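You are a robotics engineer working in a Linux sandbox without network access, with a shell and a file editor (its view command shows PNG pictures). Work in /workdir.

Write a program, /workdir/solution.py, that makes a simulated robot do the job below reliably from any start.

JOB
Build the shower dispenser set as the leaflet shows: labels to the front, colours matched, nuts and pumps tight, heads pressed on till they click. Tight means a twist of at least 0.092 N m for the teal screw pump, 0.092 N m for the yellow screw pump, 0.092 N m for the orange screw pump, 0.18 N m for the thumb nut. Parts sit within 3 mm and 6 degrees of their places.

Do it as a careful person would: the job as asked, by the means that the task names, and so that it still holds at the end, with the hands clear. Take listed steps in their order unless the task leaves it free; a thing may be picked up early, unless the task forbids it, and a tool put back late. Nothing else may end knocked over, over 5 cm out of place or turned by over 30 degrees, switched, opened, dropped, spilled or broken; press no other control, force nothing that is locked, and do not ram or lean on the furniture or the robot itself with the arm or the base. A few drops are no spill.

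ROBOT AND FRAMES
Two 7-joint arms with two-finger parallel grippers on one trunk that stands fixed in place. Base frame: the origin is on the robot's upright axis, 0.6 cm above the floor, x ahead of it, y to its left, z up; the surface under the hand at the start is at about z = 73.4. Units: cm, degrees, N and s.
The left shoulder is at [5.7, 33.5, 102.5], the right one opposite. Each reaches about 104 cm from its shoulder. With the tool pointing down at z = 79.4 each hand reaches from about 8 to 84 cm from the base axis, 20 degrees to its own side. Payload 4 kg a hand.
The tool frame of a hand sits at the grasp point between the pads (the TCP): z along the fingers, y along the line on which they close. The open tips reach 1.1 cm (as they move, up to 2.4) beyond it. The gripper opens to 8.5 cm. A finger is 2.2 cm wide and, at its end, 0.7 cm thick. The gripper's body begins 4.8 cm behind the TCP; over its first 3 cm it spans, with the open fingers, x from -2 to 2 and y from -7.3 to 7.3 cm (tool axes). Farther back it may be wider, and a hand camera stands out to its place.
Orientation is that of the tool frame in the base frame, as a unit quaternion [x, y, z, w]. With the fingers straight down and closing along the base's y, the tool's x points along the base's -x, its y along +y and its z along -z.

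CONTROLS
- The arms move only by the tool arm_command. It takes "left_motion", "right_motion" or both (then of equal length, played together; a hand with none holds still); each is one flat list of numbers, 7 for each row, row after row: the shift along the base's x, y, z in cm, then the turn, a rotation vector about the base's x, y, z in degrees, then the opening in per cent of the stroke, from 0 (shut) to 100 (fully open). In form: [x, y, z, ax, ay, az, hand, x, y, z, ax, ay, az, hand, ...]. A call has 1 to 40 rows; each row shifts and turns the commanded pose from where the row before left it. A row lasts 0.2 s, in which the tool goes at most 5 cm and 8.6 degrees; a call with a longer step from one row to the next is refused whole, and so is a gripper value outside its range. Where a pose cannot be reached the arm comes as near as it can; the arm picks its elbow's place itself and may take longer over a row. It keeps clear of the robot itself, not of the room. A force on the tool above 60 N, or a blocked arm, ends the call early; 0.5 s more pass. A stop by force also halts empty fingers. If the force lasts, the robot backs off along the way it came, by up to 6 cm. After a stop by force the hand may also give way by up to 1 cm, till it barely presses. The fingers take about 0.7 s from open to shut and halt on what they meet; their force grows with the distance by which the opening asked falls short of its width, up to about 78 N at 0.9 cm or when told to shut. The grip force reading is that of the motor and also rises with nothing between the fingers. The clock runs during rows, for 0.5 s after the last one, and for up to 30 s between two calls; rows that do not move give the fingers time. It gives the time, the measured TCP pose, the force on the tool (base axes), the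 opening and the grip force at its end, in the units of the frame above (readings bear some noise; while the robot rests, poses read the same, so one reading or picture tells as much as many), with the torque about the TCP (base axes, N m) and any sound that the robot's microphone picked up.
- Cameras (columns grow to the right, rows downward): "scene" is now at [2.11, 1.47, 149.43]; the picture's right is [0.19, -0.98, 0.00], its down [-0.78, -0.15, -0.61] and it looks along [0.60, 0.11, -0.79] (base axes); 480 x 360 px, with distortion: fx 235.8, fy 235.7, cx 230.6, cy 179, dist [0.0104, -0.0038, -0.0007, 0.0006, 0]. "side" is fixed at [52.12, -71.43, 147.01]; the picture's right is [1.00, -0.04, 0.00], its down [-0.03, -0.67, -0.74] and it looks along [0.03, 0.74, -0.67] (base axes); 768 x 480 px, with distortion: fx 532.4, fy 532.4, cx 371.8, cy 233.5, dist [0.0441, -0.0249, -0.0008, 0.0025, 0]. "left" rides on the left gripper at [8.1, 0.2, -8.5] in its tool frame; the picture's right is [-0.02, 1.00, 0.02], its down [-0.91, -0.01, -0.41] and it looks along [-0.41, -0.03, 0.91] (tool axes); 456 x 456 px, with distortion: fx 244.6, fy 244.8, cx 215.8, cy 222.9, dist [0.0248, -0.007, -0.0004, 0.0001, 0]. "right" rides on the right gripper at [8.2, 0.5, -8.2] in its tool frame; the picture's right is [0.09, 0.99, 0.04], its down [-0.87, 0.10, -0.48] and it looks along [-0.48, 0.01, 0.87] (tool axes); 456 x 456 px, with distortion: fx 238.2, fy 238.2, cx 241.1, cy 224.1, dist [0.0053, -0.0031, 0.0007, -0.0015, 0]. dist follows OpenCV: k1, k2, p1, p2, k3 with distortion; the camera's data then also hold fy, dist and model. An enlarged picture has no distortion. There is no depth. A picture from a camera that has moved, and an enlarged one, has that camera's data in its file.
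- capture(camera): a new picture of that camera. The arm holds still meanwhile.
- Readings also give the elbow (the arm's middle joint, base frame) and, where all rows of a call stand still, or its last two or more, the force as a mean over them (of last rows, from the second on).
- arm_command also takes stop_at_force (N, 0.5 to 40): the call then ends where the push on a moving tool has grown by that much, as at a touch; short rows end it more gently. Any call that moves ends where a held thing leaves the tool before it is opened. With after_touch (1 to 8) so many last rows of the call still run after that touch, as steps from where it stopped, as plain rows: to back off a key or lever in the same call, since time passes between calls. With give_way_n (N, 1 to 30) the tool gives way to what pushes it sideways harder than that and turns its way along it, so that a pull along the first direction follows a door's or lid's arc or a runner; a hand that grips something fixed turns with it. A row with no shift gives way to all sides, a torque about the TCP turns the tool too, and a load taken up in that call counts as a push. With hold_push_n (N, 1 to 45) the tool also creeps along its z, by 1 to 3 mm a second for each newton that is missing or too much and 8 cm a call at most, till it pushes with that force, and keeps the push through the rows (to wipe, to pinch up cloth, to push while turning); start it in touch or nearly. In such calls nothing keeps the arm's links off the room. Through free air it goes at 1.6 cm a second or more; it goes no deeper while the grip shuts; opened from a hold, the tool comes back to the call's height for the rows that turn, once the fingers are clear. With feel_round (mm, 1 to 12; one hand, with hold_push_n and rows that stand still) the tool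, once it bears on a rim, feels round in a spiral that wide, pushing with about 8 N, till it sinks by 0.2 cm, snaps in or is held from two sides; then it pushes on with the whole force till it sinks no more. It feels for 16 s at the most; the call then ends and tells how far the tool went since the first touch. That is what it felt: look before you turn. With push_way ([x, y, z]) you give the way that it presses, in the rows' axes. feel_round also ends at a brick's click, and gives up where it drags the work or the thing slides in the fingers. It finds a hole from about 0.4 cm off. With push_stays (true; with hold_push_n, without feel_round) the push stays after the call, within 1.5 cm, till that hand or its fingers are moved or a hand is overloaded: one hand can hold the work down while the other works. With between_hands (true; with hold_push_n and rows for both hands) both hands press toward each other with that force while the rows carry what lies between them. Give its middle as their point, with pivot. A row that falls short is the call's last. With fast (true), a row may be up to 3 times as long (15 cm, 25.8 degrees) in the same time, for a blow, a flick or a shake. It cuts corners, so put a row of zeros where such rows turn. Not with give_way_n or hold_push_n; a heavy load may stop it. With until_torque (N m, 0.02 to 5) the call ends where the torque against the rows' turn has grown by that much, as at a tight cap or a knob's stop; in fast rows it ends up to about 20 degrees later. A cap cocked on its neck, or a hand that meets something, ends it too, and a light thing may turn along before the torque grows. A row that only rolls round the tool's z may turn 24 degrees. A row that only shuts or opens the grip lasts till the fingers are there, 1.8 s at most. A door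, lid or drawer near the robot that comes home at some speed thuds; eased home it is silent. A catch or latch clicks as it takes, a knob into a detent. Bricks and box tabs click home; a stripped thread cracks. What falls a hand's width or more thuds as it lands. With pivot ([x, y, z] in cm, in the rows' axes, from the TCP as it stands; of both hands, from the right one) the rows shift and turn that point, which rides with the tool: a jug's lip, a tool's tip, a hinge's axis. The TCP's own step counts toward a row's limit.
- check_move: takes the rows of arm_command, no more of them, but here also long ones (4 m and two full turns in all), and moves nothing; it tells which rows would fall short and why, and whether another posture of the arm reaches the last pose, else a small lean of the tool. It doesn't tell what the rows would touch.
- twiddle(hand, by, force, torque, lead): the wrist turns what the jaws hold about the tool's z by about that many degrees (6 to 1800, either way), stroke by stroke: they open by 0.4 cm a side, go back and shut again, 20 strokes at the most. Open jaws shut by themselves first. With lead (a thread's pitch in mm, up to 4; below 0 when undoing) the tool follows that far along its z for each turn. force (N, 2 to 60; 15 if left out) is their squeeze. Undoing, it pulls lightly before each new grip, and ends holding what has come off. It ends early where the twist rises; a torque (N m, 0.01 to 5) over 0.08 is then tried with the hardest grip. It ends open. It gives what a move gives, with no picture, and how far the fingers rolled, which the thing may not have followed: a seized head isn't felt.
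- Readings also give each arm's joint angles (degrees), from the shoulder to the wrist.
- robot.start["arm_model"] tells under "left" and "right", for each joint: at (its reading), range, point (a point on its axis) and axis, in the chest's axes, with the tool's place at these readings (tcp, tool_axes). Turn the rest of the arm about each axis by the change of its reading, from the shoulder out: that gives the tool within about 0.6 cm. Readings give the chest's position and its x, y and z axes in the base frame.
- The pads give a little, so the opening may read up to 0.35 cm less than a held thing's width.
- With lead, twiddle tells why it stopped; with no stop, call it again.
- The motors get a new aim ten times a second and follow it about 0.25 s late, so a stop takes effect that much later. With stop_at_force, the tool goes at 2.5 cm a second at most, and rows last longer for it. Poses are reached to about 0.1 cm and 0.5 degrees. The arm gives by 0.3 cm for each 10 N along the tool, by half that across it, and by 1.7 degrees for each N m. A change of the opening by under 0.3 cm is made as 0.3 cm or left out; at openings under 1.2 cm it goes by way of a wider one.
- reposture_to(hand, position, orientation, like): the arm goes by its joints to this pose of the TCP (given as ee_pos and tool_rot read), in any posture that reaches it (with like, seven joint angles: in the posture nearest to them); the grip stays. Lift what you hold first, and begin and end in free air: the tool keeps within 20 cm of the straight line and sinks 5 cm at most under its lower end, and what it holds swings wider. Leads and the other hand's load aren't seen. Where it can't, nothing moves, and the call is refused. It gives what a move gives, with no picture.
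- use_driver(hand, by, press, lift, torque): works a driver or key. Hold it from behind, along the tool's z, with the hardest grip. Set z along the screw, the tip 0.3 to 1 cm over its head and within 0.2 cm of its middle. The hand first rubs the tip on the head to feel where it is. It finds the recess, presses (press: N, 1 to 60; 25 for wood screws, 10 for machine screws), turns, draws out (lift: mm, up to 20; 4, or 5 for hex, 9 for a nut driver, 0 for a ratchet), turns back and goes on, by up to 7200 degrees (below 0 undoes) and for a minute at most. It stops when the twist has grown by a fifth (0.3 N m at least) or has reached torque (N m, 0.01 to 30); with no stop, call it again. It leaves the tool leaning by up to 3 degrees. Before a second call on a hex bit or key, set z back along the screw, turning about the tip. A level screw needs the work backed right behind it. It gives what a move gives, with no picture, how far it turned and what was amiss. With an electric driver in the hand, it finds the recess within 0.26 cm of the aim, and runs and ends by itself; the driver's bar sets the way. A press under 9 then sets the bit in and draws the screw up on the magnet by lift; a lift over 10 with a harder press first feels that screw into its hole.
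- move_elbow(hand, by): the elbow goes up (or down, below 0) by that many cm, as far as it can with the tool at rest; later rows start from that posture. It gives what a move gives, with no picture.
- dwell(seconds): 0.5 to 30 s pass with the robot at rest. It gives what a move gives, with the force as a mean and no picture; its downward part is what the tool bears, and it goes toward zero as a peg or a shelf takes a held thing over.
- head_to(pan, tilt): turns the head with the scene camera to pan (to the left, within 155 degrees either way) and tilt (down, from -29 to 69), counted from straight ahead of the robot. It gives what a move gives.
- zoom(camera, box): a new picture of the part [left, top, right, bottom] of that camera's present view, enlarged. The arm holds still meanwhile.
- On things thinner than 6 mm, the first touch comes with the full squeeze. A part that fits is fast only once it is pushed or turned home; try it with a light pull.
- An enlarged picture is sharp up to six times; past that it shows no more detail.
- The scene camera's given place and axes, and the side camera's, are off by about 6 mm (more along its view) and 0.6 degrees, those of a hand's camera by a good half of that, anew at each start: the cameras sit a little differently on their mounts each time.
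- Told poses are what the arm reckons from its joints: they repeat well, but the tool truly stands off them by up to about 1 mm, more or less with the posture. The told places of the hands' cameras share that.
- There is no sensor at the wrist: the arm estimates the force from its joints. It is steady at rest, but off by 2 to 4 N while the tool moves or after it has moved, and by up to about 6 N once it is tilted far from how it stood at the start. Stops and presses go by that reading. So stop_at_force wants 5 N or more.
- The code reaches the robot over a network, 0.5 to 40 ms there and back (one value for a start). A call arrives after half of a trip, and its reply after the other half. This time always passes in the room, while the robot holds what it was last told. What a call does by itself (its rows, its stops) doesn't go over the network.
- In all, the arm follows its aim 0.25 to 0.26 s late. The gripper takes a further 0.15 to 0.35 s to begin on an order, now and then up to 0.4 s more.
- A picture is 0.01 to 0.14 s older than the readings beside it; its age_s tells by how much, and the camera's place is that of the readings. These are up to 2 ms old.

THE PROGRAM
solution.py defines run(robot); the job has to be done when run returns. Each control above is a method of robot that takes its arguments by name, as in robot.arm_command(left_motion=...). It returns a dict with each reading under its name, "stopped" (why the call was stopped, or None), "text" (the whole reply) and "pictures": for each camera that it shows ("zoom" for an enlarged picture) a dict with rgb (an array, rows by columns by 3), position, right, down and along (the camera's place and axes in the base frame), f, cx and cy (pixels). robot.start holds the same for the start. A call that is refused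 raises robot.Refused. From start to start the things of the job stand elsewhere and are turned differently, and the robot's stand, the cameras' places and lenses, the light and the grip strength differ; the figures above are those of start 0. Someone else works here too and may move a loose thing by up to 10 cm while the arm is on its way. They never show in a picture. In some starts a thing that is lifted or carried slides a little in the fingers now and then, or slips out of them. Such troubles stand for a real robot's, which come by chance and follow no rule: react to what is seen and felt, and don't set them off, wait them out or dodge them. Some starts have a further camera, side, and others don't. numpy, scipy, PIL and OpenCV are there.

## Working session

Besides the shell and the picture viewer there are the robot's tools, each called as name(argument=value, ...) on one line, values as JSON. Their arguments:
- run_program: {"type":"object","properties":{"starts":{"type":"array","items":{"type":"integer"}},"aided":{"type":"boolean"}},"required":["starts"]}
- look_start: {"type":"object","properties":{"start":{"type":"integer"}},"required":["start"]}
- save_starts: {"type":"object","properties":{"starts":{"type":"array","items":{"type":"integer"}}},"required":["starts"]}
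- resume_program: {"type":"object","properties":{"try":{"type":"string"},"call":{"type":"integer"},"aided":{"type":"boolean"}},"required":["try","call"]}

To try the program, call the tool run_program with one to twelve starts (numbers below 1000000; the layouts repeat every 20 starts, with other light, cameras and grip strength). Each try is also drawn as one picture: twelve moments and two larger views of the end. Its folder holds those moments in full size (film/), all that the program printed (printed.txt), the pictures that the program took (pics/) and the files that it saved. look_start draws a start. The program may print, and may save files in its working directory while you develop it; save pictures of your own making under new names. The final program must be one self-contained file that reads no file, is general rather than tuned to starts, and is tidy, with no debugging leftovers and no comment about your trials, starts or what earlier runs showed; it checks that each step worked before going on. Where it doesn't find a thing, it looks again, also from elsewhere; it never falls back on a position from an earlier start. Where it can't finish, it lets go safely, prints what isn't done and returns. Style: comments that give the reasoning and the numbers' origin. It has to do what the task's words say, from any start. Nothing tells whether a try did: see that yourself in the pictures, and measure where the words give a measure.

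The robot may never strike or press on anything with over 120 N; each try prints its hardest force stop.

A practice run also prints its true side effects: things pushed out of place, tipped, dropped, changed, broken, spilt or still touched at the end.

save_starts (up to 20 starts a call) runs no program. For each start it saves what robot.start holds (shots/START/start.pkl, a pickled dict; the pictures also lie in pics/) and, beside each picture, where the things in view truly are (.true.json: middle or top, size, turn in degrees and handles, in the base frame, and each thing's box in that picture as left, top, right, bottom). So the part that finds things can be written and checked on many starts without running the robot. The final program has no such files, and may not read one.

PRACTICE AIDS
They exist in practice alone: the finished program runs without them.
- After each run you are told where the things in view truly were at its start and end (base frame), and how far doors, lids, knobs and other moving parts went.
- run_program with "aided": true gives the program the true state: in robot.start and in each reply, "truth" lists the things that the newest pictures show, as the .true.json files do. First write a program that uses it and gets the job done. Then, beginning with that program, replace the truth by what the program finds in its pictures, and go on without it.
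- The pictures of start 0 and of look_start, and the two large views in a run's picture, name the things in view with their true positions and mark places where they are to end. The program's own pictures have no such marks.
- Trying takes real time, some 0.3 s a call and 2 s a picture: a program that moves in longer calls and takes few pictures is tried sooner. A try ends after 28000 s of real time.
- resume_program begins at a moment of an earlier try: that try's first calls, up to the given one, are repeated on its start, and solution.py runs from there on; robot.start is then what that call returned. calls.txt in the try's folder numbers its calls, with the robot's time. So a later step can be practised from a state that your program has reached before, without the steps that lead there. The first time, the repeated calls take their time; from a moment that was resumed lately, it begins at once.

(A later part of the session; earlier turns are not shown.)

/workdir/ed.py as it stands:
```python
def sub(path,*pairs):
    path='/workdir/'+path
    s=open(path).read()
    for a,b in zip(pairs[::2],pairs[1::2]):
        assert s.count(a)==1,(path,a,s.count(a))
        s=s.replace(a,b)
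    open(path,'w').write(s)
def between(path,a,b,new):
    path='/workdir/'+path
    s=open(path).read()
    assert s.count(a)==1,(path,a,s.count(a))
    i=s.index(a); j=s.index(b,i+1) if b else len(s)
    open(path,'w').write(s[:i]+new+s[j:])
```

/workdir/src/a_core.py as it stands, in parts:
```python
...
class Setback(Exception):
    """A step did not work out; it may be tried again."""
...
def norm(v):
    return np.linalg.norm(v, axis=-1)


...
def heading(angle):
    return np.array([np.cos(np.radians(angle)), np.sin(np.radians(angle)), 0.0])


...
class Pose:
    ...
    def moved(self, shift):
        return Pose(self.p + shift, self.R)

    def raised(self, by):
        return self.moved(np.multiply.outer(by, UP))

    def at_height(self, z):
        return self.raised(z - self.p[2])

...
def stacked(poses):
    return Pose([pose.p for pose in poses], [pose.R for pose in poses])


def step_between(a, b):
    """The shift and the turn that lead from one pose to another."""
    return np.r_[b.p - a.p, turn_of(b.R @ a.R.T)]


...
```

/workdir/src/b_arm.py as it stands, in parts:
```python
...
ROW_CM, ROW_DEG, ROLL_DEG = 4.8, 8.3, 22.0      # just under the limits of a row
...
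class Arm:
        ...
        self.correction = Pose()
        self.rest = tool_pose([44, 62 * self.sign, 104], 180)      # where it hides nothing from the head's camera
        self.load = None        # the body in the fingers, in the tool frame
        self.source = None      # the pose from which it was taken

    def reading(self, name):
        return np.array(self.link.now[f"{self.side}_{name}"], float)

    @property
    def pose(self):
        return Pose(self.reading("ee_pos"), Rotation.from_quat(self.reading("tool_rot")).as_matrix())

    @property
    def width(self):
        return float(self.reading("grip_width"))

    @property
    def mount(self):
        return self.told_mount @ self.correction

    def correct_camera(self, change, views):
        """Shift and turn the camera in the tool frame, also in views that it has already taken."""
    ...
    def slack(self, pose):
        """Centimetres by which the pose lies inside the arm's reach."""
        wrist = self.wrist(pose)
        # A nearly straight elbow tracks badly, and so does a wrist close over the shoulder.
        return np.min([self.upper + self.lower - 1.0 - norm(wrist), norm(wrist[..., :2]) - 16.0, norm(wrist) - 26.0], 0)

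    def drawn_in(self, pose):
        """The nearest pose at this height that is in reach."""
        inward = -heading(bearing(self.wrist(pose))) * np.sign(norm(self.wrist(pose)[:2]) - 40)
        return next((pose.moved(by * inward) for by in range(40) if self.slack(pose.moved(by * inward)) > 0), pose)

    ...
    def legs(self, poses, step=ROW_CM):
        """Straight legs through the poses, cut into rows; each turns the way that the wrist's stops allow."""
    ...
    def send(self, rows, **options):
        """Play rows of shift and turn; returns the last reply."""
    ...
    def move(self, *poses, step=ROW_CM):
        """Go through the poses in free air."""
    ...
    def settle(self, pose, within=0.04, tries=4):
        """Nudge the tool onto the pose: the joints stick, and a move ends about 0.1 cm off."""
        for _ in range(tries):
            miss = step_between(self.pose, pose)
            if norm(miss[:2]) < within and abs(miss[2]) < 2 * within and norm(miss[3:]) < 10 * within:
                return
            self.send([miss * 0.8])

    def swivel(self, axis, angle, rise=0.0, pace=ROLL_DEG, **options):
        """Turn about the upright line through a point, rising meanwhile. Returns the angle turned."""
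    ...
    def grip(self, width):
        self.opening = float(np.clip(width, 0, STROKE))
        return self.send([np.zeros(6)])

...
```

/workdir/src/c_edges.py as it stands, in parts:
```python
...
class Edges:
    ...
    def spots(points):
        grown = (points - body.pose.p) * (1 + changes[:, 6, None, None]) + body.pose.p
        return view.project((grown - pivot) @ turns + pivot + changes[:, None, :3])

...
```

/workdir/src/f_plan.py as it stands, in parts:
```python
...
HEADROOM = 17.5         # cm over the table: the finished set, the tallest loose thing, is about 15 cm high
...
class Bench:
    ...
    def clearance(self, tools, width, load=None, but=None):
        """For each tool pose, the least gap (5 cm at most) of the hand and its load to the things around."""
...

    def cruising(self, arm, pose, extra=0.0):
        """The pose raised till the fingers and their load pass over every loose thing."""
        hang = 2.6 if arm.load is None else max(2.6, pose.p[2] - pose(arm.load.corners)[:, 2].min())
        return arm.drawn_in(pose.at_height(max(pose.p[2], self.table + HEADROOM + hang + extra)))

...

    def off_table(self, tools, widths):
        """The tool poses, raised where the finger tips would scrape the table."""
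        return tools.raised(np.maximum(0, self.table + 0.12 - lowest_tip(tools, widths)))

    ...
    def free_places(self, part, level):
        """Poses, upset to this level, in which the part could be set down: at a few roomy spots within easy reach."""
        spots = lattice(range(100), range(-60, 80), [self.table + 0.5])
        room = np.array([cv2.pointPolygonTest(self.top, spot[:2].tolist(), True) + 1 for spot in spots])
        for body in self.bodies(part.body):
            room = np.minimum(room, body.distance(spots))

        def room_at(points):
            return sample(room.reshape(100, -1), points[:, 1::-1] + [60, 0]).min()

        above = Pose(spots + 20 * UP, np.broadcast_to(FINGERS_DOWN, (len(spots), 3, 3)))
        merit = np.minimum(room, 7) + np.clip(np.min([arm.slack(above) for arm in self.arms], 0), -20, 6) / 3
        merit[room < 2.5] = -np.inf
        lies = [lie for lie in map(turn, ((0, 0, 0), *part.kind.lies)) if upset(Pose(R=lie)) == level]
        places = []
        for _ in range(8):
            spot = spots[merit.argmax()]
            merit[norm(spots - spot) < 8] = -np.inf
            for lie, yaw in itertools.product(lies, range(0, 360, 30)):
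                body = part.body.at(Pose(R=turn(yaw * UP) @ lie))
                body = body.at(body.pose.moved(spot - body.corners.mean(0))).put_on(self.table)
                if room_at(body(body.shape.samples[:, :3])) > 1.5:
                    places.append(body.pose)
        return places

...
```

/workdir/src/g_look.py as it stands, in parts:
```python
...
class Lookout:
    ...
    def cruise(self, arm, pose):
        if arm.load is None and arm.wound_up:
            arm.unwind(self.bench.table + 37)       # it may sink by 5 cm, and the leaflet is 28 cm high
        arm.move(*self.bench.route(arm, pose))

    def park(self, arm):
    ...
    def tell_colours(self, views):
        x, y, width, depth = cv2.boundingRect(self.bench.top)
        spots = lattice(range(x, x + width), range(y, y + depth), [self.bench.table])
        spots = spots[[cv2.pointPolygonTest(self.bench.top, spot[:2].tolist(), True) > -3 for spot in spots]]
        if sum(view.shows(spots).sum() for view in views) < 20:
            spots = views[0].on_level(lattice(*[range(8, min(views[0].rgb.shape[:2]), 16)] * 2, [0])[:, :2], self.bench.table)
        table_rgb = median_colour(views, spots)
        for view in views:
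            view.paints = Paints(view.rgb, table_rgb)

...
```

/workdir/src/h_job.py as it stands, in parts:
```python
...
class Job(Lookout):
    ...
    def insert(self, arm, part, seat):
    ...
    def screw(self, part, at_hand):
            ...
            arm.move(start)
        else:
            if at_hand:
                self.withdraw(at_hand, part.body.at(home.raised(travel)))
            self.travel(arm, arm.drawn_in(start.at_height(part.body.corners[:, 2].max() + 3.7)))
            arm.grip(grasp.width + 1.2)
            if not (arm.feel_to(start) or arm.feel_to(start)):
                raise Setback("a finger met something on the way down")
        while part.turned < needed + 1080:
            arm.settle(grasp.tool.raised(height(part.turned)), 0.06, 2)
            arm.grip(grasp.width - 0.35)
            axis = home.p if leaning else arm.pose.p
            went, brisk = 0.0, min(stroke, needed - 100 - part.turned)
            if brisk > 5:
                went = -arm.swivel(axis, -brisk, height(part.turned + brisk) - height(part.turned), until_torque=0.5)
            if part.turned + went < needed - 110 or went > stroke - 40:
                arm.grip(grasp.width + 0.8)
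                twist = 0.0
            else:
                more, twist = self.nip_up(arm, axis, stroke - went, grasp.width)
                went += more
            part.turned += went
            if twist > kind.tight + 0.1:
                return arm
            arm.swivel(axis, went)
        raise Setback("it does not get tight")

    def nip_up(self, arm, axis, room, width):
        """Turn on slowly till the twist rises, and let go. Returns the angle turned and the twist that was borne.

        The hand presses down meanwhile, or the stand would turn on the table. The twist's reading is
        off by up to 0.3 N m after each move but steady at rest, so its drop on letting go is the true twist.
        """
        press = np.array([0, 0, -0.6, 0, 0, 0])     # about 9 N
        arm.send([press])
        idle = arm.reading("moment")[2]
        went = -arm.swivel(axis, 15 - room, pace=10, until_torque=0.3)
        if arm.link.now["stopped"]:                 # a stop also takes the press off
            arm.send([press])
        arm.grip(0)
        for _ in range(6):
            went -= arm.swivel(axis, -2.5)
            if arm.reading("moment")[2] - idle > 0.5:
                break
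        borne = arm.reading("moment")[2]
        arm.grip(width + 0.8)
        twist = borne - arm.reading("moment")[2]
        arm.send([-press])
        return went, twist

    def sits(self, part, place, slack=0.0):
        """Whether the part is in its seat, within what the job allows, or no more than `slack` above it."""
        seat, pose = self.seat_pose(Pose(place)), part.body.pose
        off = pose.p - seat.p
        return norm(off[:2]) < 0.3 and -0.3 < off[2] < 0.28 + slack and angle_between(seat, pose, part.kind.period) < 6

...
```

```bash
cd /workdir && grep -v "fit\|   #" runs/022_start6/log.txt | sed 's/  */ /g' | cut -c1-150 | awk '/screw /{n++} {print}' | sed -n '5,12p;36,84p'
```

```text
 340 dz -0.0 rz 0.1 op 40| yaw -88.70 z 87.69 F [0.6, 0.7, 0.0] Mz -0.04 w 3.37 0.1 [(-70.0, 84.9)] [-91.0] 
 341 dz 0.0 rz 0.0 op 25| yaw -88.54 z 87.72 F [3.0, 0.3, -0.6] Mz -0.04 w 2.48 18.3 [(-70.0, 84.9)] [-91.0] 
 342 dz -0.1 rz -260.0 op 25| yaw 11.48 z 87.63 F [2.5, 1.3, 2.1] Mz -0.09 w 2.48 18.3 [(31.0, 84.9)] [-91.0] 
 343 dz 0.0 rz 0.0 op 38| yaw 11.48 z 87.51 F [-0.4, 0.8, -0.5] Mz -0.1 w 3.32 0.1 [(30.0, 84.9)] [-91.0] 
 344 dz 0.0 rz 260.0 op 38| yaw -88.06 z 87.51 F [-0.2, 0.6, -0.1] Mz -0.09 w 3.32 0.1 [(30.0, 84.9)] [-91.0] 
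 345 dz 0.0 rz 0.0 op 25| yaw -88.38 z 87.57 F [-0.1, 1.3, -0.2] Mz -0.06 w 2.45 17.8 [(30.0, 84.9)] [-91.0] 
 346 dz -0.1 rz -260.0 op 25| yaw 11.25 z 87.46 F [-1.8, -0.5, -0.9] Mz -0.05 w 2.45 17.5 [(128.0, 84.8)] [-91.0] 
 347 dz 0.0 rz 0.0 op 38| yaw 11.36 z 87.47 F [-1.1, -0.6, -0.8] Mz -0.03 w 3.28 0.0 [(128.0, 84.8)] [-91.0] 
 371 dz -0.0 rz -0.3 op 38| yaw -88.70 z 87.21 F [-0.4, -1.0, -0.7] Mz -0.11 w 3.32 0.0 [(-169.0, 84.5)] [-91.0] 
 372 dz 0.0 rz 0.0 op 25| yaw -88.70 z 87.22 F [0.1, 0.0, -0.5] Mz -0.07 w 2.45 18.3 [(-169.0, 84.5)] [-91.0] 
 373 dz -0.1 rz -260.0 op 25| yaw 11.02 z 87.10 F [-2.2, 0.2, -0.4] Mz -0.08 w 2.36 18.9 [(-61.0, 84.4)] [-91.0] 
 374 dz 0.0 rz 0.0 op 38| yaw 11.25 z 87.11 F [-0.9, -1.0, 0.1] Mz -0.14 w 3.32 0.0 [(-61.0, 84.4)] [-91.0] 
 375 dz 0.0 rz 260.3 op 38| yaw -88.30 z 87.08 F [-0.9, -0.3, -0.7] Mz 0.0 w 3.32 0.1 [(-61.0, 84.4)] [-91.0] 
 376 dz 0.1 rz -0.1 op 38| yaw -88.54 z 87.21 F [-0.2, -0.2, -0.8] Mz -0.15 w 3.32 0.1 [(-61.0, 84.4)] [-91.0] 
 377 dz 0.0 rz 0.0 op 25| yaw -88.54 z 87.22 F [0.2, -0.4, -0.2] Mz 0.0 w 2.45 18.0 [(-60.0, 84.4)] [-91.0] 
 378 dz -0.1 rz -238.4 op 25| yaw 33.24 z 87.10 F [-2.8, 1.6, 1.7] Mz 0.21 w 2.45 20.9 [(-100.0, 84.4)] [-91.0] 
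 379 dz 0.0 rz 0.0 op 38| yaw 33.24 z 86.99 F [-1.0, 0.6, -0.4] Mz 0.0 w 3.28 0.0 [(-100.0, 84.4)] [-91.0] 
 380 dz 0.0 rz 238.2 op 38| yaw -88.54 z 87.03 F [-0.1, -0.1, -0.9] Mz -0.12 w 3.28 0.0 [(-100.0, 84.4)] [-91.0] 
 381 dz 0.0 rz 0.1 op 38| yaw -88.70 z 87.02 F [-1.9, -0.6, -0.7] Mz -0.2 w 3.28 0.1 [(-100.0, 84.4)] [-91.0] 
 382 dz 0.0 rz 0.2 op 38| yaw -88.38 z 87.21 F [-1.0, -0.2, 0.3] Mz -0.19 w 3.28 0.1 [(-100.0, 84.4)] [-91.0] 
 383 dz 0.0 rz 0.0 op 25| yaw -88.38 z 87.17 F [-2.3, -0.3, -0.3] Mz -0.13 w 2.48 18.7 [(-100.0, 84.4)] [-91.0] 
 384 dz -0.6 rz 0.0 op 25| yaw -88.54 z 87.15 F [-4.8, 1.2, 9.2] Mz -0.15 w 2.48 18.7 [(-100.0, 84.4)] [-91.0] 
 385 dz 0.0 rz -245.0 op 25| yaw -106.58 z 86.78 F [-1.2, 0.1, 0.7] Mz 0.04 w 2.4 17.6 [(-102.0, 84.4)] [-91.0] STOP 
 386 dz -0.6 rz 0.0 op 25| yaw -106.58 z 86.78 F [-3.8, 1.3, 10.7] Mz 0.07 w 2.4 16.8 [(-102.0, 84.4)] [-91.0] 
 387 dz 0.0 rz 0.0 op 0| yaw -106.51 z 86.78 F [-4.2, 1.5, 10.7] Mz 0.09 w 2.4 37.5 [(-102.0, 84.4)] [-91.0] 
 388 dz 0.0 rz -2.5 op 0| yaw -108.39 z 86.78 F [-3.4, 1.4, 10.8] Mz 0.3 w 2.4 36.6 [(-104.0, 84.4)] [-91.0] 
 389 dz 0.0 rz -2.5 op 0| yaw -110.68 z 86.78 F [-3.3, 1.2, 11.0] Mz 0.38 w 2.4 37.3 [(-106.0, 84.4)] [-91.0] 
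 390 dz 0.0 rz 0.0 op 38| yaw -110.62 z 86.77 F [-0.5, 0.0, 0.2] Mz -0.05 w 3.32 0.0 [(-106.0, 84.4)] [-91.0] 
 391 dz 0.6 rz 0.0 op 38| yaw -111.60 z 86.78 F [-1.1, 0.5, 0.2] Mz -0.07 w 3.32 0.0 [(-106.0, 84.4)] [-91.0] 
 nip went 22 twist 0.43 turned [2060]
-- again
 392 dz 0.0 rz 40.0 op 38| yaw -71.86 z 86.76 F [-1.3, 0.8, -0.4] Mz -0.08 w 3.32 0.0 [(-106.0, 84.4)] [-91.0] 
 393 dz 0.0 rz 0.0 op 0| yaw -71.77 z 86.81 F [-0.1, 0.7, 0.5] Mz -0.09 w 2.36 38.9 [(-106.0, 84.4)] [-91.0] 
 394 dz -0.6 rz 0.0 op 0| yaw -71.77 z 86.81 F [-2.7, 2.1, 9.8] Mz -0.04 w 2.36 38.7 [(-106.0, 84.4)] [-91.0] 
 395 dz 0.0 rz -2.5 op 0| yaw -73.42 z 86.79 F [-2.5, 1.3, 10.2] Mz 0.3 w 2.4 38.6 [(-106.0, 84.4)] [-91.0] 
 396 dz 0.0 rz -2.5 op 0| yaw -76.03 z 86.78 F [-1.7, -0.7, 8.3] Mz 0.25 w 2.4 38.7 [(-107.0, 84.4)] [-91.0] 
 397 dz 0.0 rz -2.5 op 0| yaw -78.55 z 86.78 F [-0.9, -1.0, 8.4] Mz 0.32 w 2.45 38.9 [(-107.0, 84.4)] [-91.0] 
 398 dz 0.0 rz -2.5 op 0| yaw -80.99 z 86.78 F [-1.2, -1.0, 9.9] Mz 0.28 w 2.45 38.5 [(-108.0, 84.4)] [-91.0] 
 399 dz 0.0 rz -2.5 op 0| yaw -83.68 z 86.78 F [-1.3, -0.4, 9.0] Mz 0.37 w 2.48 38.9 [(-108.0, 84.4)] [-91.0] 
 400 dz 0.0 rz -2.5 op 0| yaw -86.19 z 86.78 F [-0.3, -0.1, 9.7] Mz 0.23 w 2.48 39.0 [(-108.0, 84.4)] [-91.0] 
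 401 dz 0.0 rz 0.0 op 0| yaw -86.27 z 86.78 F [0.7, -1.4, 9.3] Mz 0.18 w 2.48 38.8 [(-108.0, 84.4)] [-91.0] 
 402 dz 0.6 rz 0.0 op 0| yaw -86.35 z 86.78 F [3.3, -2.6, -0.2] Mz 0.1 w 2.48 38.7 [(-108.0, 84.4)] [-91.0] 
 403 dz 0.0 rz 0.0 op 0| yaw -86.51 z 86.78 F [3.0, -2.5, -0.2] Mz 0.06 w 2.48 38.6 [(-108.0, 84.4)] [-91.0] 
 404 dz 0.0 rz 0.0 op 38| yaw -86.51 z 86.78 F [0.4, 0.4, -0.5] Mz -0.13 w 3.28 0.0 [(-108.0, 84.4)] [-91.0] 
 405 dz 0.0 rz 0.0 op 38| yaw -86.51 z 86.78 F [0.4, 0.4, -0.6] Mz -0.12 w 3.28 0.1 [(-108.0, 84.4)] [-91.0] 
-- again
 406 dz 0.0 rz 40.0 op 38| yaw -46.67 z 86.80 F [0.0, -0.5, 0.5] Mz -0.05 w 3.28 0.0 [(-108.0, 84.4)] [-91.0] 
 407 dz 0.0 rz 0.0 op 0| yaw -46.52 z 86.84 F [-1.0, 0.3, 0.7] Mz -0.15 w 2.45 39.2 [(-108.0, 84.4)] [-91.0] 
 408 dz 0.0 rz -2.5 op 0| yaw -48.77 z 86.84 F [-1.7, 0.6, 1.3] Mz 0.18 w 2.48 38.0 [(-108.0, 84.4)] [-91.0] 
 409 dz 0.0 rz -2.5 op 0| yaw -51.18 z 86.84 F [-1.3, -0.3, 0.2] Mz 0.16 w 2.48 38.7 [(-108.0, 84.4)] [-91.0] 
 410 dz 0.0 rz -2.5 op 0| yaw -53.75 z 86.83 F [-0.6, 0.4, -0.2] Mz 0.09 w 2.48 39.0 [(-108.0, 84.4)] [-91.0] 
 411 dz 0.0 rz -2.5 op 0| yaw -56.72 z 86.83 F [-1.9, 2.1, -0.3] Mz 0.08 w 2.48 38.8 [(-108.0, 84.4)] [-91.0] 
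 412 dz 0.0 rz -2.5 op 0| yaw -59.23 z 86.83 F [-0.6, 1.0, -0.4] Mz 0.09 w 2.48 38.6 [(-108.0, 84.4)] [-91.0] 
 413 dz 0.0 rz -2.5 op 0| yaw -61.75 z 86.83 F [-0.7, 0.3, 0.2] Mz 0.05 w 2.45 38.5 [(-108.0, 84.4)] [-91.0] 
 414 dz 0.0 rz 0.0 op 0| yaw -61.85 z 86.83 F [-0.8, 0.6, 0.3] Mz 0.0 w 2.45 39.4 [(-108.0, 84.4)] [-91.0] 
 415 dz 0.0 rz 0.0 op 0| yaw -61.85 z 86.83 F [-0.6, 0.5, 0.3] Mz -0.04 w 2.45 38.6 [(-108.0, 84.4)] [-91.0] 
 416 dz 0.0 rz 0.0 op 38| yaw -61.85 z 86.84 F [-0.7, 0.3, 0.2] Mz -0.06 w 3.25 0.2 [(-108.0, 84.4)] [-91.0] 
```

```bash
cd /workdir && grep -v "fit\|   #" runs/022_start6/log.txt | sed 's/  */ /g; s/ F \[[^]]*\]//' | cut -c1-150 | tail -48
```

```text
 nip went 241 twist -0.15 turned [781]
 484 dz 0.0 rz 260.1 op 44| yaw -2.75 z 87.29 Mz 0.04 w 3.81 0.0 [(22.0, 75.8)] [-91.0] 
 485 dz -0.1 rz -0.1 op 44| yaw -2.86 z 87.15 Mz 0.06 w 3.81 0.1 [(22.0, 75.8)] [-91.0] 
 486 dz 0.0 rz 0.0 op 30| yaw -2.86 z 87.16 Mz 0.06 w 2.92 17.9 [(22.0, 75.8)] [-91.0] 
 487 dz -0.6 rz 0.0 op 30| yaw -2.86 z 87.14 Mz 0.05 w 2.92 18.5 [(22.0, 75.8)] [-91.0] 
 488 dz 0.0 rz -245.0 op 30| yaw -127.02 z 86.85 Mz 0.04 w 2.92 18.1 [(-68.0, 75.7)] [-91.0] STOP 
 489 dz -0.6 rz 0.0 op 30| yaw -127.02 z 86.83 Mz 0.1 w 2.92 18.1 [(-68.0, 75.7)] [-91.0] 
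 490 dz 0.0 rz 0.0 op 0| yaw -127.13 z 86.83 Mz 0.08 w 2.92 37.6 [(-68.0, 75.7)] [-91.0] 
 491 dz 0.0 rz -2.5 op 0| yaw -129.07 z 86.83 Mz -0.13 w 2.92 37.7 [(-70.0, 75.7)] [-91.0] 
 492 dz 0.0 rz -2.5 op 0| yaw -131.69 z 86.83 Mz -0.14 w 2.92 37.7 [(-73.0, 75.7)] [-91.0] 
 493 dz 0.0 rz -2.5 op 0| yaw -134.10 z 86.83 Mz -0.04 w 2.92 37.7 [(-75.0, 75.7)] [-91.0] 
 494 dz 0.0 rz -2.5 op 0| yaw -136.21 z 86.82 Mz 0.3 w 2.92 37.6 [(-76.0, 75.7)] [-91.0] 
 495 dz 0.0 rz -2.5 op 0| yaw -138.67 z 86.81 Mz 0.16 w 2.92 37.4 [(-76.0, 75.7)] [-91.0] 
 496 dz 0.0 rz -2.5 op 0| yaw -141.32 z 86.80 Mz 0.28 w 2.92 37.0 [(-76.0, 75.7)] [-91.0] 
 497 dz 0.0 rz 0.0 op 44| yaw -141.21 z 86.81 Mz -0.05 w 3.84 0.1 [(-76.0, 75.7)] [-91.0] 
 498 dz 0.6 rz 0.0 op 44| yaw -141.72 z 86.91 Mz -0.2 w 3.84 0.0 [(-76.0, 75.7)] [-91.0] 
 nip went 138 twist 0.33 turned [1041]
-- again
 499 dz 0.0 rz 40.0 op 44| yaw -101.77 z 86.92 Mz 0.01 w 3.84 0.0 [(-76.0, 75.7)] [-91.0] 
 500 dz 0.0 rz 0.0 op 0| yaw -101.86 z 86.90 Mz -0.13 w 2.92 39.1 [(-75.0, 75.7)] [-91.0] 
 501 dz -0.6 rz 0.0 op 0| yaw -101.86 z 86.88 Mz -0.08 w 2.92 38.3 [(-75.0, 75.7)] [-91.0] 
 502 dz 0.0 rz -2.5 op 0| yaw -103.65 z 86.86 Mz 0.34 w 2.92 38.7 [(-76.0, 75.7)] [-91.0] 
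 503 dz 0.0 rz -2.5 op 0| yaw -106.10 z 86.84 Mz 0.28 w 2.92 39.1 [(-76.0, 75.7)] [-91.0] 
 504 dz 0.0 rz -2.5 op 0| yaw -108.71 z 86.82 Mz 0.15 w 2.92 38.7 [(-76.0, 75.7)] [-91.0] 
 505 dz 0.0 rz -2.5 op 0| yaw -111.35 z 86.81 Mz 0.01 w 2.92 39.0 [(-76.0, 75.7)] [-91.0] 
 506 dz 0.0 rz -2.5 op 0| yaw -114.24 z 86.79 Mz 0.27 w 2.92 38.9 [(-76.0, 75.7)] [-91.0] 
 507 dz 0.0 rz -2.5 op 0| yaw -116.66 z 86.79 Mz 0.2 w 2.87 38.7 [(-76.0, 75.7)] [-91.0] 
 508 dz 0.0 rz 0.0 op 0| yaw -116.66 z 86.79 Mz 0.2 w 2.87 39.1 [(-76.0, 75.7)] [-91.0] 
 509 dz 0.6 rz 0.0 op 0| yaw -116.82 z 86.83 Mz 0.12 w 2.87 38.1 [(-76.0, 75.8)] [-91.0] 
 510 dz 0.0 rz 0.0 op 0| yaw -116.82 z 86.84 Mz 0.12 w 2.87 39.1 [(-76.0, 75.8)] [-91.0] 
 511 dz 0.0 rz 0.0 op 44| yaw -116.82 z 86.84 Mz -0.1 w 3.81 0.0 [(-75.0, 75.7)] [-91.0] 
 512 dz 0.0 rz 0.0 op 44| yaw -116.82 z 86.85 Mz -0.1 w 3.81 0.0 [(-75.0, 75.7)] [-91.0] 
-- again
 513 dz 0.0 rz 40.0 op 44| yaw -76.93 z 86.85 Mz 0.01 w 3.81 0.1 [(-75.0, 75.7)] [-91.0] 
 514 dz 0.0 rz 0.0 op 0| yaw -76.93 z 86.85 Mz 0.04 w 2.92 38.2 [(-74.0, 75.7)] [-91.0] 
 515 dz 0.0 rz -2.5 op 0| yaw -78.88 z 86.86 Mz 0.28 w 2.92 38.7 [(-76.0, 75.7)] [-91.0] 
 516 dz 0.0 rz -2.5 op 0| yaw -81.72 z 86.86 Mz 0.08 w 2.92 39.1 [(-76.0, 75.7)] [-91.0] 
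 517 dz 0.0 rz -2.5 op 0| yaw -84.16 z 86.85 Mz 0.21 w 2.92 39.1 [(-76.0, 75.7)] [-91.0] 
 518 dz 0.0 rz -2.5 op 0| yaw -86.68 z 86.85 Mz 0.31 w 2.87 39.0 [(-76.0, 75.7)] [-91.0] 
 519 dz 0.0 rz -2.5 op 0| yaw -88.87 z 86.85 Mz 0.29 w 2.87 39.1 [(-76.0, 75.7)] [-91.0] 
 520 dz 0.0 rz -2.5 op 0| yaw -90.97 z 86.85 Mz 0.34 w 2.92 38.8 [(-76.0, 75.7)] [-91.0] 
 521 dz 0.0 rz 0.0 op 0| yaw -90.97 z 86.85 Mz 0.33 w 2.92 38.8 [(-76.0, 75.7)] [-91.0] 
 522 dz 0.0 rz 0.0 op 0| yaw -90.97 z 86.85 Mz 0.32 w 2.92 38.9 [(-76.0, 75.7)] [-91.0] 
 523 dz 0.0 rz 0.0 op 44| yaw -91.94 z 86.85 Mz -0.13 w 3.81 0.1 [(-76.0, 75.7)] [-91.0] 
 524 dz 0.0 rz 0.0 op 44| yaw -91.94 z 86.85 Mz -0.13 w 3.76 0.1 [(-76.0, 75.7)] [-91.0] 
check teal pump True [-0.02 0.01 0.01] yaw 120 tilt 0
== saved teal_pump call 532 t 860.5
DONE [] 520s
```

```bash
cd /workdir && cat ed.py && cat > /tmp/e1.py <<'EOF'
import sys; sys.path.insert(0,'/workdir')
from ed import *
sub('src/h_job.py',
'''        while part.turned < needed + 1080:
            arm.settle(grasp.tool.raised(height(part.turned)), 0.06, 2)
''','''        idle, twists = [], [0.0]
        # The thread may need up to a turn to catch, and the pads may slip on the way.
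        for _ in range(int((max(needed - part.turned, 0) + 720) / stroke) + 5):
            arm.settle(grasp.tool.raised(height(part.turned)), 0.06, 2)
            idle.append(arm.twist)
''',
'''                arm.grip(grasp.width + 0.8)
                twist = 0.0
            else:
                more, twist = self.nip_up(arm, axis, stroke - went, grasp.width)
                went += more
            part.turned += went
            if twist > kind.tight + 0.1:
                return arm
''','''                arm.grip(grasp.width + 0.8)
            else:
                more, twist = self.nip_up(arm, axis, stroke - went, grasp.width, np.mean(idle) + kind.tight + 0.3)
                went += more
                twists.append(twist - np.mean(idle))
            part.turned += went
            if np.mean(twists[-2:]) > kind.tight + 0.09:
                return arm
            idle.append(arm.twist)
''')
between('src/h_job.py','    def nip_up(','    def sits(',
'''    def nip_up(self, arm, axis, room, width, enough):
        """Turn on slowly till the twist reads `enough` or the pads slip, and let go. Returns the angle and the reading.

        The hand presses down meanwhile, or the stand would turn on the table. After each move the
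        twist reads off by another 0.09 N m or so; hence the mean of three steps counts.
        """
        press = np.array([0, 0, -0.6, 0, 0, 0])     # about 9 N
        arm.send([press])
        went = -arm.swivel(axis, 15 - room, pace=10, until_torque=0.3)
        if arm.link.now["stopped"]:                 # a stop also takes the press off
            arm.send([press])
        arm.grip(0)
        twists = []
        while len(twists) < 8 and max(twists, default=-np.inf) < enough:
            went -= arm.swivel(axis, -2)
            twists.append(arm.twist)
        arm.grip(width + 0.8)
        arm.send([-press])
        return went, max(np.mean(twists[k:k + 3]) for k in range(max(1, len(twists) - 2)))

''')
sub('src/b_arm.py','''    @property
    def mount(self):''','''    @property
    def twist(self):
        return self.reading("moment")[2]

    @property
    def mount(self):''')
between('src/f_plan.py','    def cruising(','    def off_table(',
'''    def inside_top(self, points):
        """How far inside the known part of the table each point lies."""
        return np.array([cv2.pointPolygonTest(self.top, point[:2].tolist(), True) for point in points])

    def cruising(self, arm, pose, height=HEADROOM):
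        """The pose raised till the fingers and their load are at least this high over the table."""
        hang = 2.6 if arm.load is None else max(2.6, pose.p[2] - pose(arm.load.corners)[:, 2].min())
        return arm.drawn_in(pose.at_height(max(pose.p[2], self.table + height + hang)))

    def ways(self, arm, end):
        """Lists of poses that take the arm up, across and down to the end pose; low and straight ways come first."""
        # A load is carried no higher than it has to be: a fall from low down does no harm.
        heights = [4.5, 8.0, 13.0] * (arm.load is not None) + [HEADROOM + extra for extra in (0, 5, 10, 16)]
        detours = [(0, np.zeros(3)), *((share, by * heading(angle)) for share, by in ((0.5, 9), (1, 10), (0.5, 18))
                                       for angle in range(0, 360, 45))]
        for height, (share, aside) in sorted(itertools.product(heights, detours), key=lambda o: o[0] + 0.4 * norm(o[1][1])):
            way = [self.cruising(arm, arm.pose, height), self.cruising(arm, end, height), end]
            if share:
                across = list(arm.legs(way))[1]
                way.insert(1, across[int(share * (len(across) - 1))].moved(aside))
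            yield [b for a, b in zip([arm.pose] + way, way) if norm(step_between(a, b)) > 0.01] or [end]

    def route(self, arm, end):
        """The first way to the end pose that keeps 2 cm from everything, or else the one that comes nearest to that."""
        best = (-np.inf, None)
        for way in self.ways(arm, end):
            path = stacked([pose for leg in arm.legs(way, 2.0) for pose in leg])
            room = arm.slack(path).min() + 0.6
            if arm.load is not None:
                inside = self.inside_top(path.p)
                room = min(room, inside.min() + 2 - min(0, inside[0], inside[-1]))
            if room < best[0]:
                continue
            gaps = self.clearance(path, arm.width, arm.load)
            # Near its ends, a way can't have much more room than they have.
            near_ends = [gaps[k] - 0.1 - 0.25 * abs(gaps[k]) + norm(path.p - path.p[k]) / 8 for k in (0, -1)]
            room = min(room, (gaps - np.minimum(2.0, np.min(near_ends, 0))).min())
            if room > 0:
                return way
            if gaps.min() > min(0.5, gaps[0] - 0.1, gaps[-1] - 0.1):
                best = max(best, (room, way), key=lambda option: option[0])
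        if best[1] is None:
            raise Setback(f"the {arm.side} arm has no free way")
        return best[1]

''')
sub('src/f_plan.py','''        room = np.array([cv2.pointPolygonTest(self.top, spot[:2].tolist(), True) + 1 for spot in spots])
''','''        room = self.inside_top(spots) + 1
''')
sub('src/g_look.py','''        spots = spots[[cv2.pointPolygonTest(self.bench.top, spot[:2].tolist(), True) > -3 for spot in spots]]
''','''        spots = spots[self.bench.inside_top(spots) > -3]
''',
'''        arm.move(*self.bench.route(arm, pose))
''','''        arm.move(*self.bench.route(arm, pose), step=ROW_CM if arm.load is None else 2.0)
''')
EOF
python /tmp/e1.py; cat t13.py
```

```text
def sub(path,*pairs):
    path='/workdir/'+path
    s=open(path).read()
    for a,b in zip(pairs[::2],pairs[1::2]):
        assert s.count(a)==1,(path,a,s.count(a))
        s=s.replace(a,b)
    open(path,'w').write(s)
def between(path,a,b,new):
    path='/workdir/'+path
    s=open(path).read()
    assert s.count(a)==1,(path,a,s.count(a))
    i=s.index(a); j=s.index(b,i+1) if b else len(s)
    open(path,'w').write(s[:i]+new+s[j:])
from env import *
exec(open('dev/aid.py').read())
# offline: plan every step for every layout, from the true places
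class Fake:
    class Refused(Exception): pass
def fake_job(s):
    r=Fake(); r.start=pickle.load(open(f'shots/{s}/start.pkl','rb')); job=Job(r)
    import json
    T=[]
    for f in glob.glob(f'shots/{s}/pics/*.true.json'):
        x=json.load(open(f)); T+=x if isinstance(x,list) else [v for v in x.values() if isinstance(v,list) and v and isinstance(v[0],dict)][0]
    T=list({(t['name'],tuple(t['centre'])):t for t in T}.values())
    st=[t for t in T if 'stand' in t['name']][0]; size=st['size'][0]/25.14; b=job.bench
    b.stand=Body(STAND.shape,tpose(st),size); b.table=st['foot_top_z'][0]; nuts=['first thumb nut','second thumb nut']
    for t in T:
        n=nuts.pop(0) if t['name']=='thumb nut' else NAMES.get(t['name'])
        if n: job.things[n].body=Body(job.things[n].kind.shape,tpose(t),size)
    P=np.array([job.things[c+' pump'].body.pose.p for c in COLOURS if job.things[c+' pump'].body])
    if len(P)==3: job.things['rack'].body=Body(RACK.shape,upright([*P.mean(0)[:2],b.table],bearing(P[1]-P[0])),size)
    b.top=cv2.convexHull(np.vstack([x.corners for x in b.bodies()])[:,:2].astype(np.float32)); job.order=COLOURS
    return job
if __name__=='__main__':
  for s in range(20):
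    job=fake_job(s); b=job.bench; out=[]; t0=time.time()
    for name,place in job.steps():
        part=job.things[name]; kind=part.kind
        if part.body is None: out.append('-'); part.body=Body(kind.shape,Pose(),b.stand.size)
        else:
            goals=[job.seat_pose(upright(place,y)) for y in range(0,360,360 if kind is FLASK else kind.period or 30)]
            try:
                g=b.plan_move(part,goals,kind.entry,kind.drop)
                out.append('%s%.1f/%.0f%s'%(g.arm.side[0],g.cost,180-g.tool.tilt,'' if g.goal in goals else 'R')+('*' if abs(g.width/b.stand.size-kind.holds[0][2])>.1 else ''))
            except Setback as e: out.append('NO')
        part.body=part.body.at(job.seat_pose(Pose(place)))
        if kind.lead:
            g,st=b.plan_screwing(part,None)
            if st<260 or g.tool.tilt<179: out[-1]+='(%d,%.0f)'%(st,180-g.tool.tilt)
        b.stand=Body(b.stand.shape.holding(kind.shape,np.array(place)),b.stand.pose,b.stand.size); b.things.remove(part)
    print(s,' '.join(out).replace('/0',''),'%.0fs'%(time.time()-t0))
```

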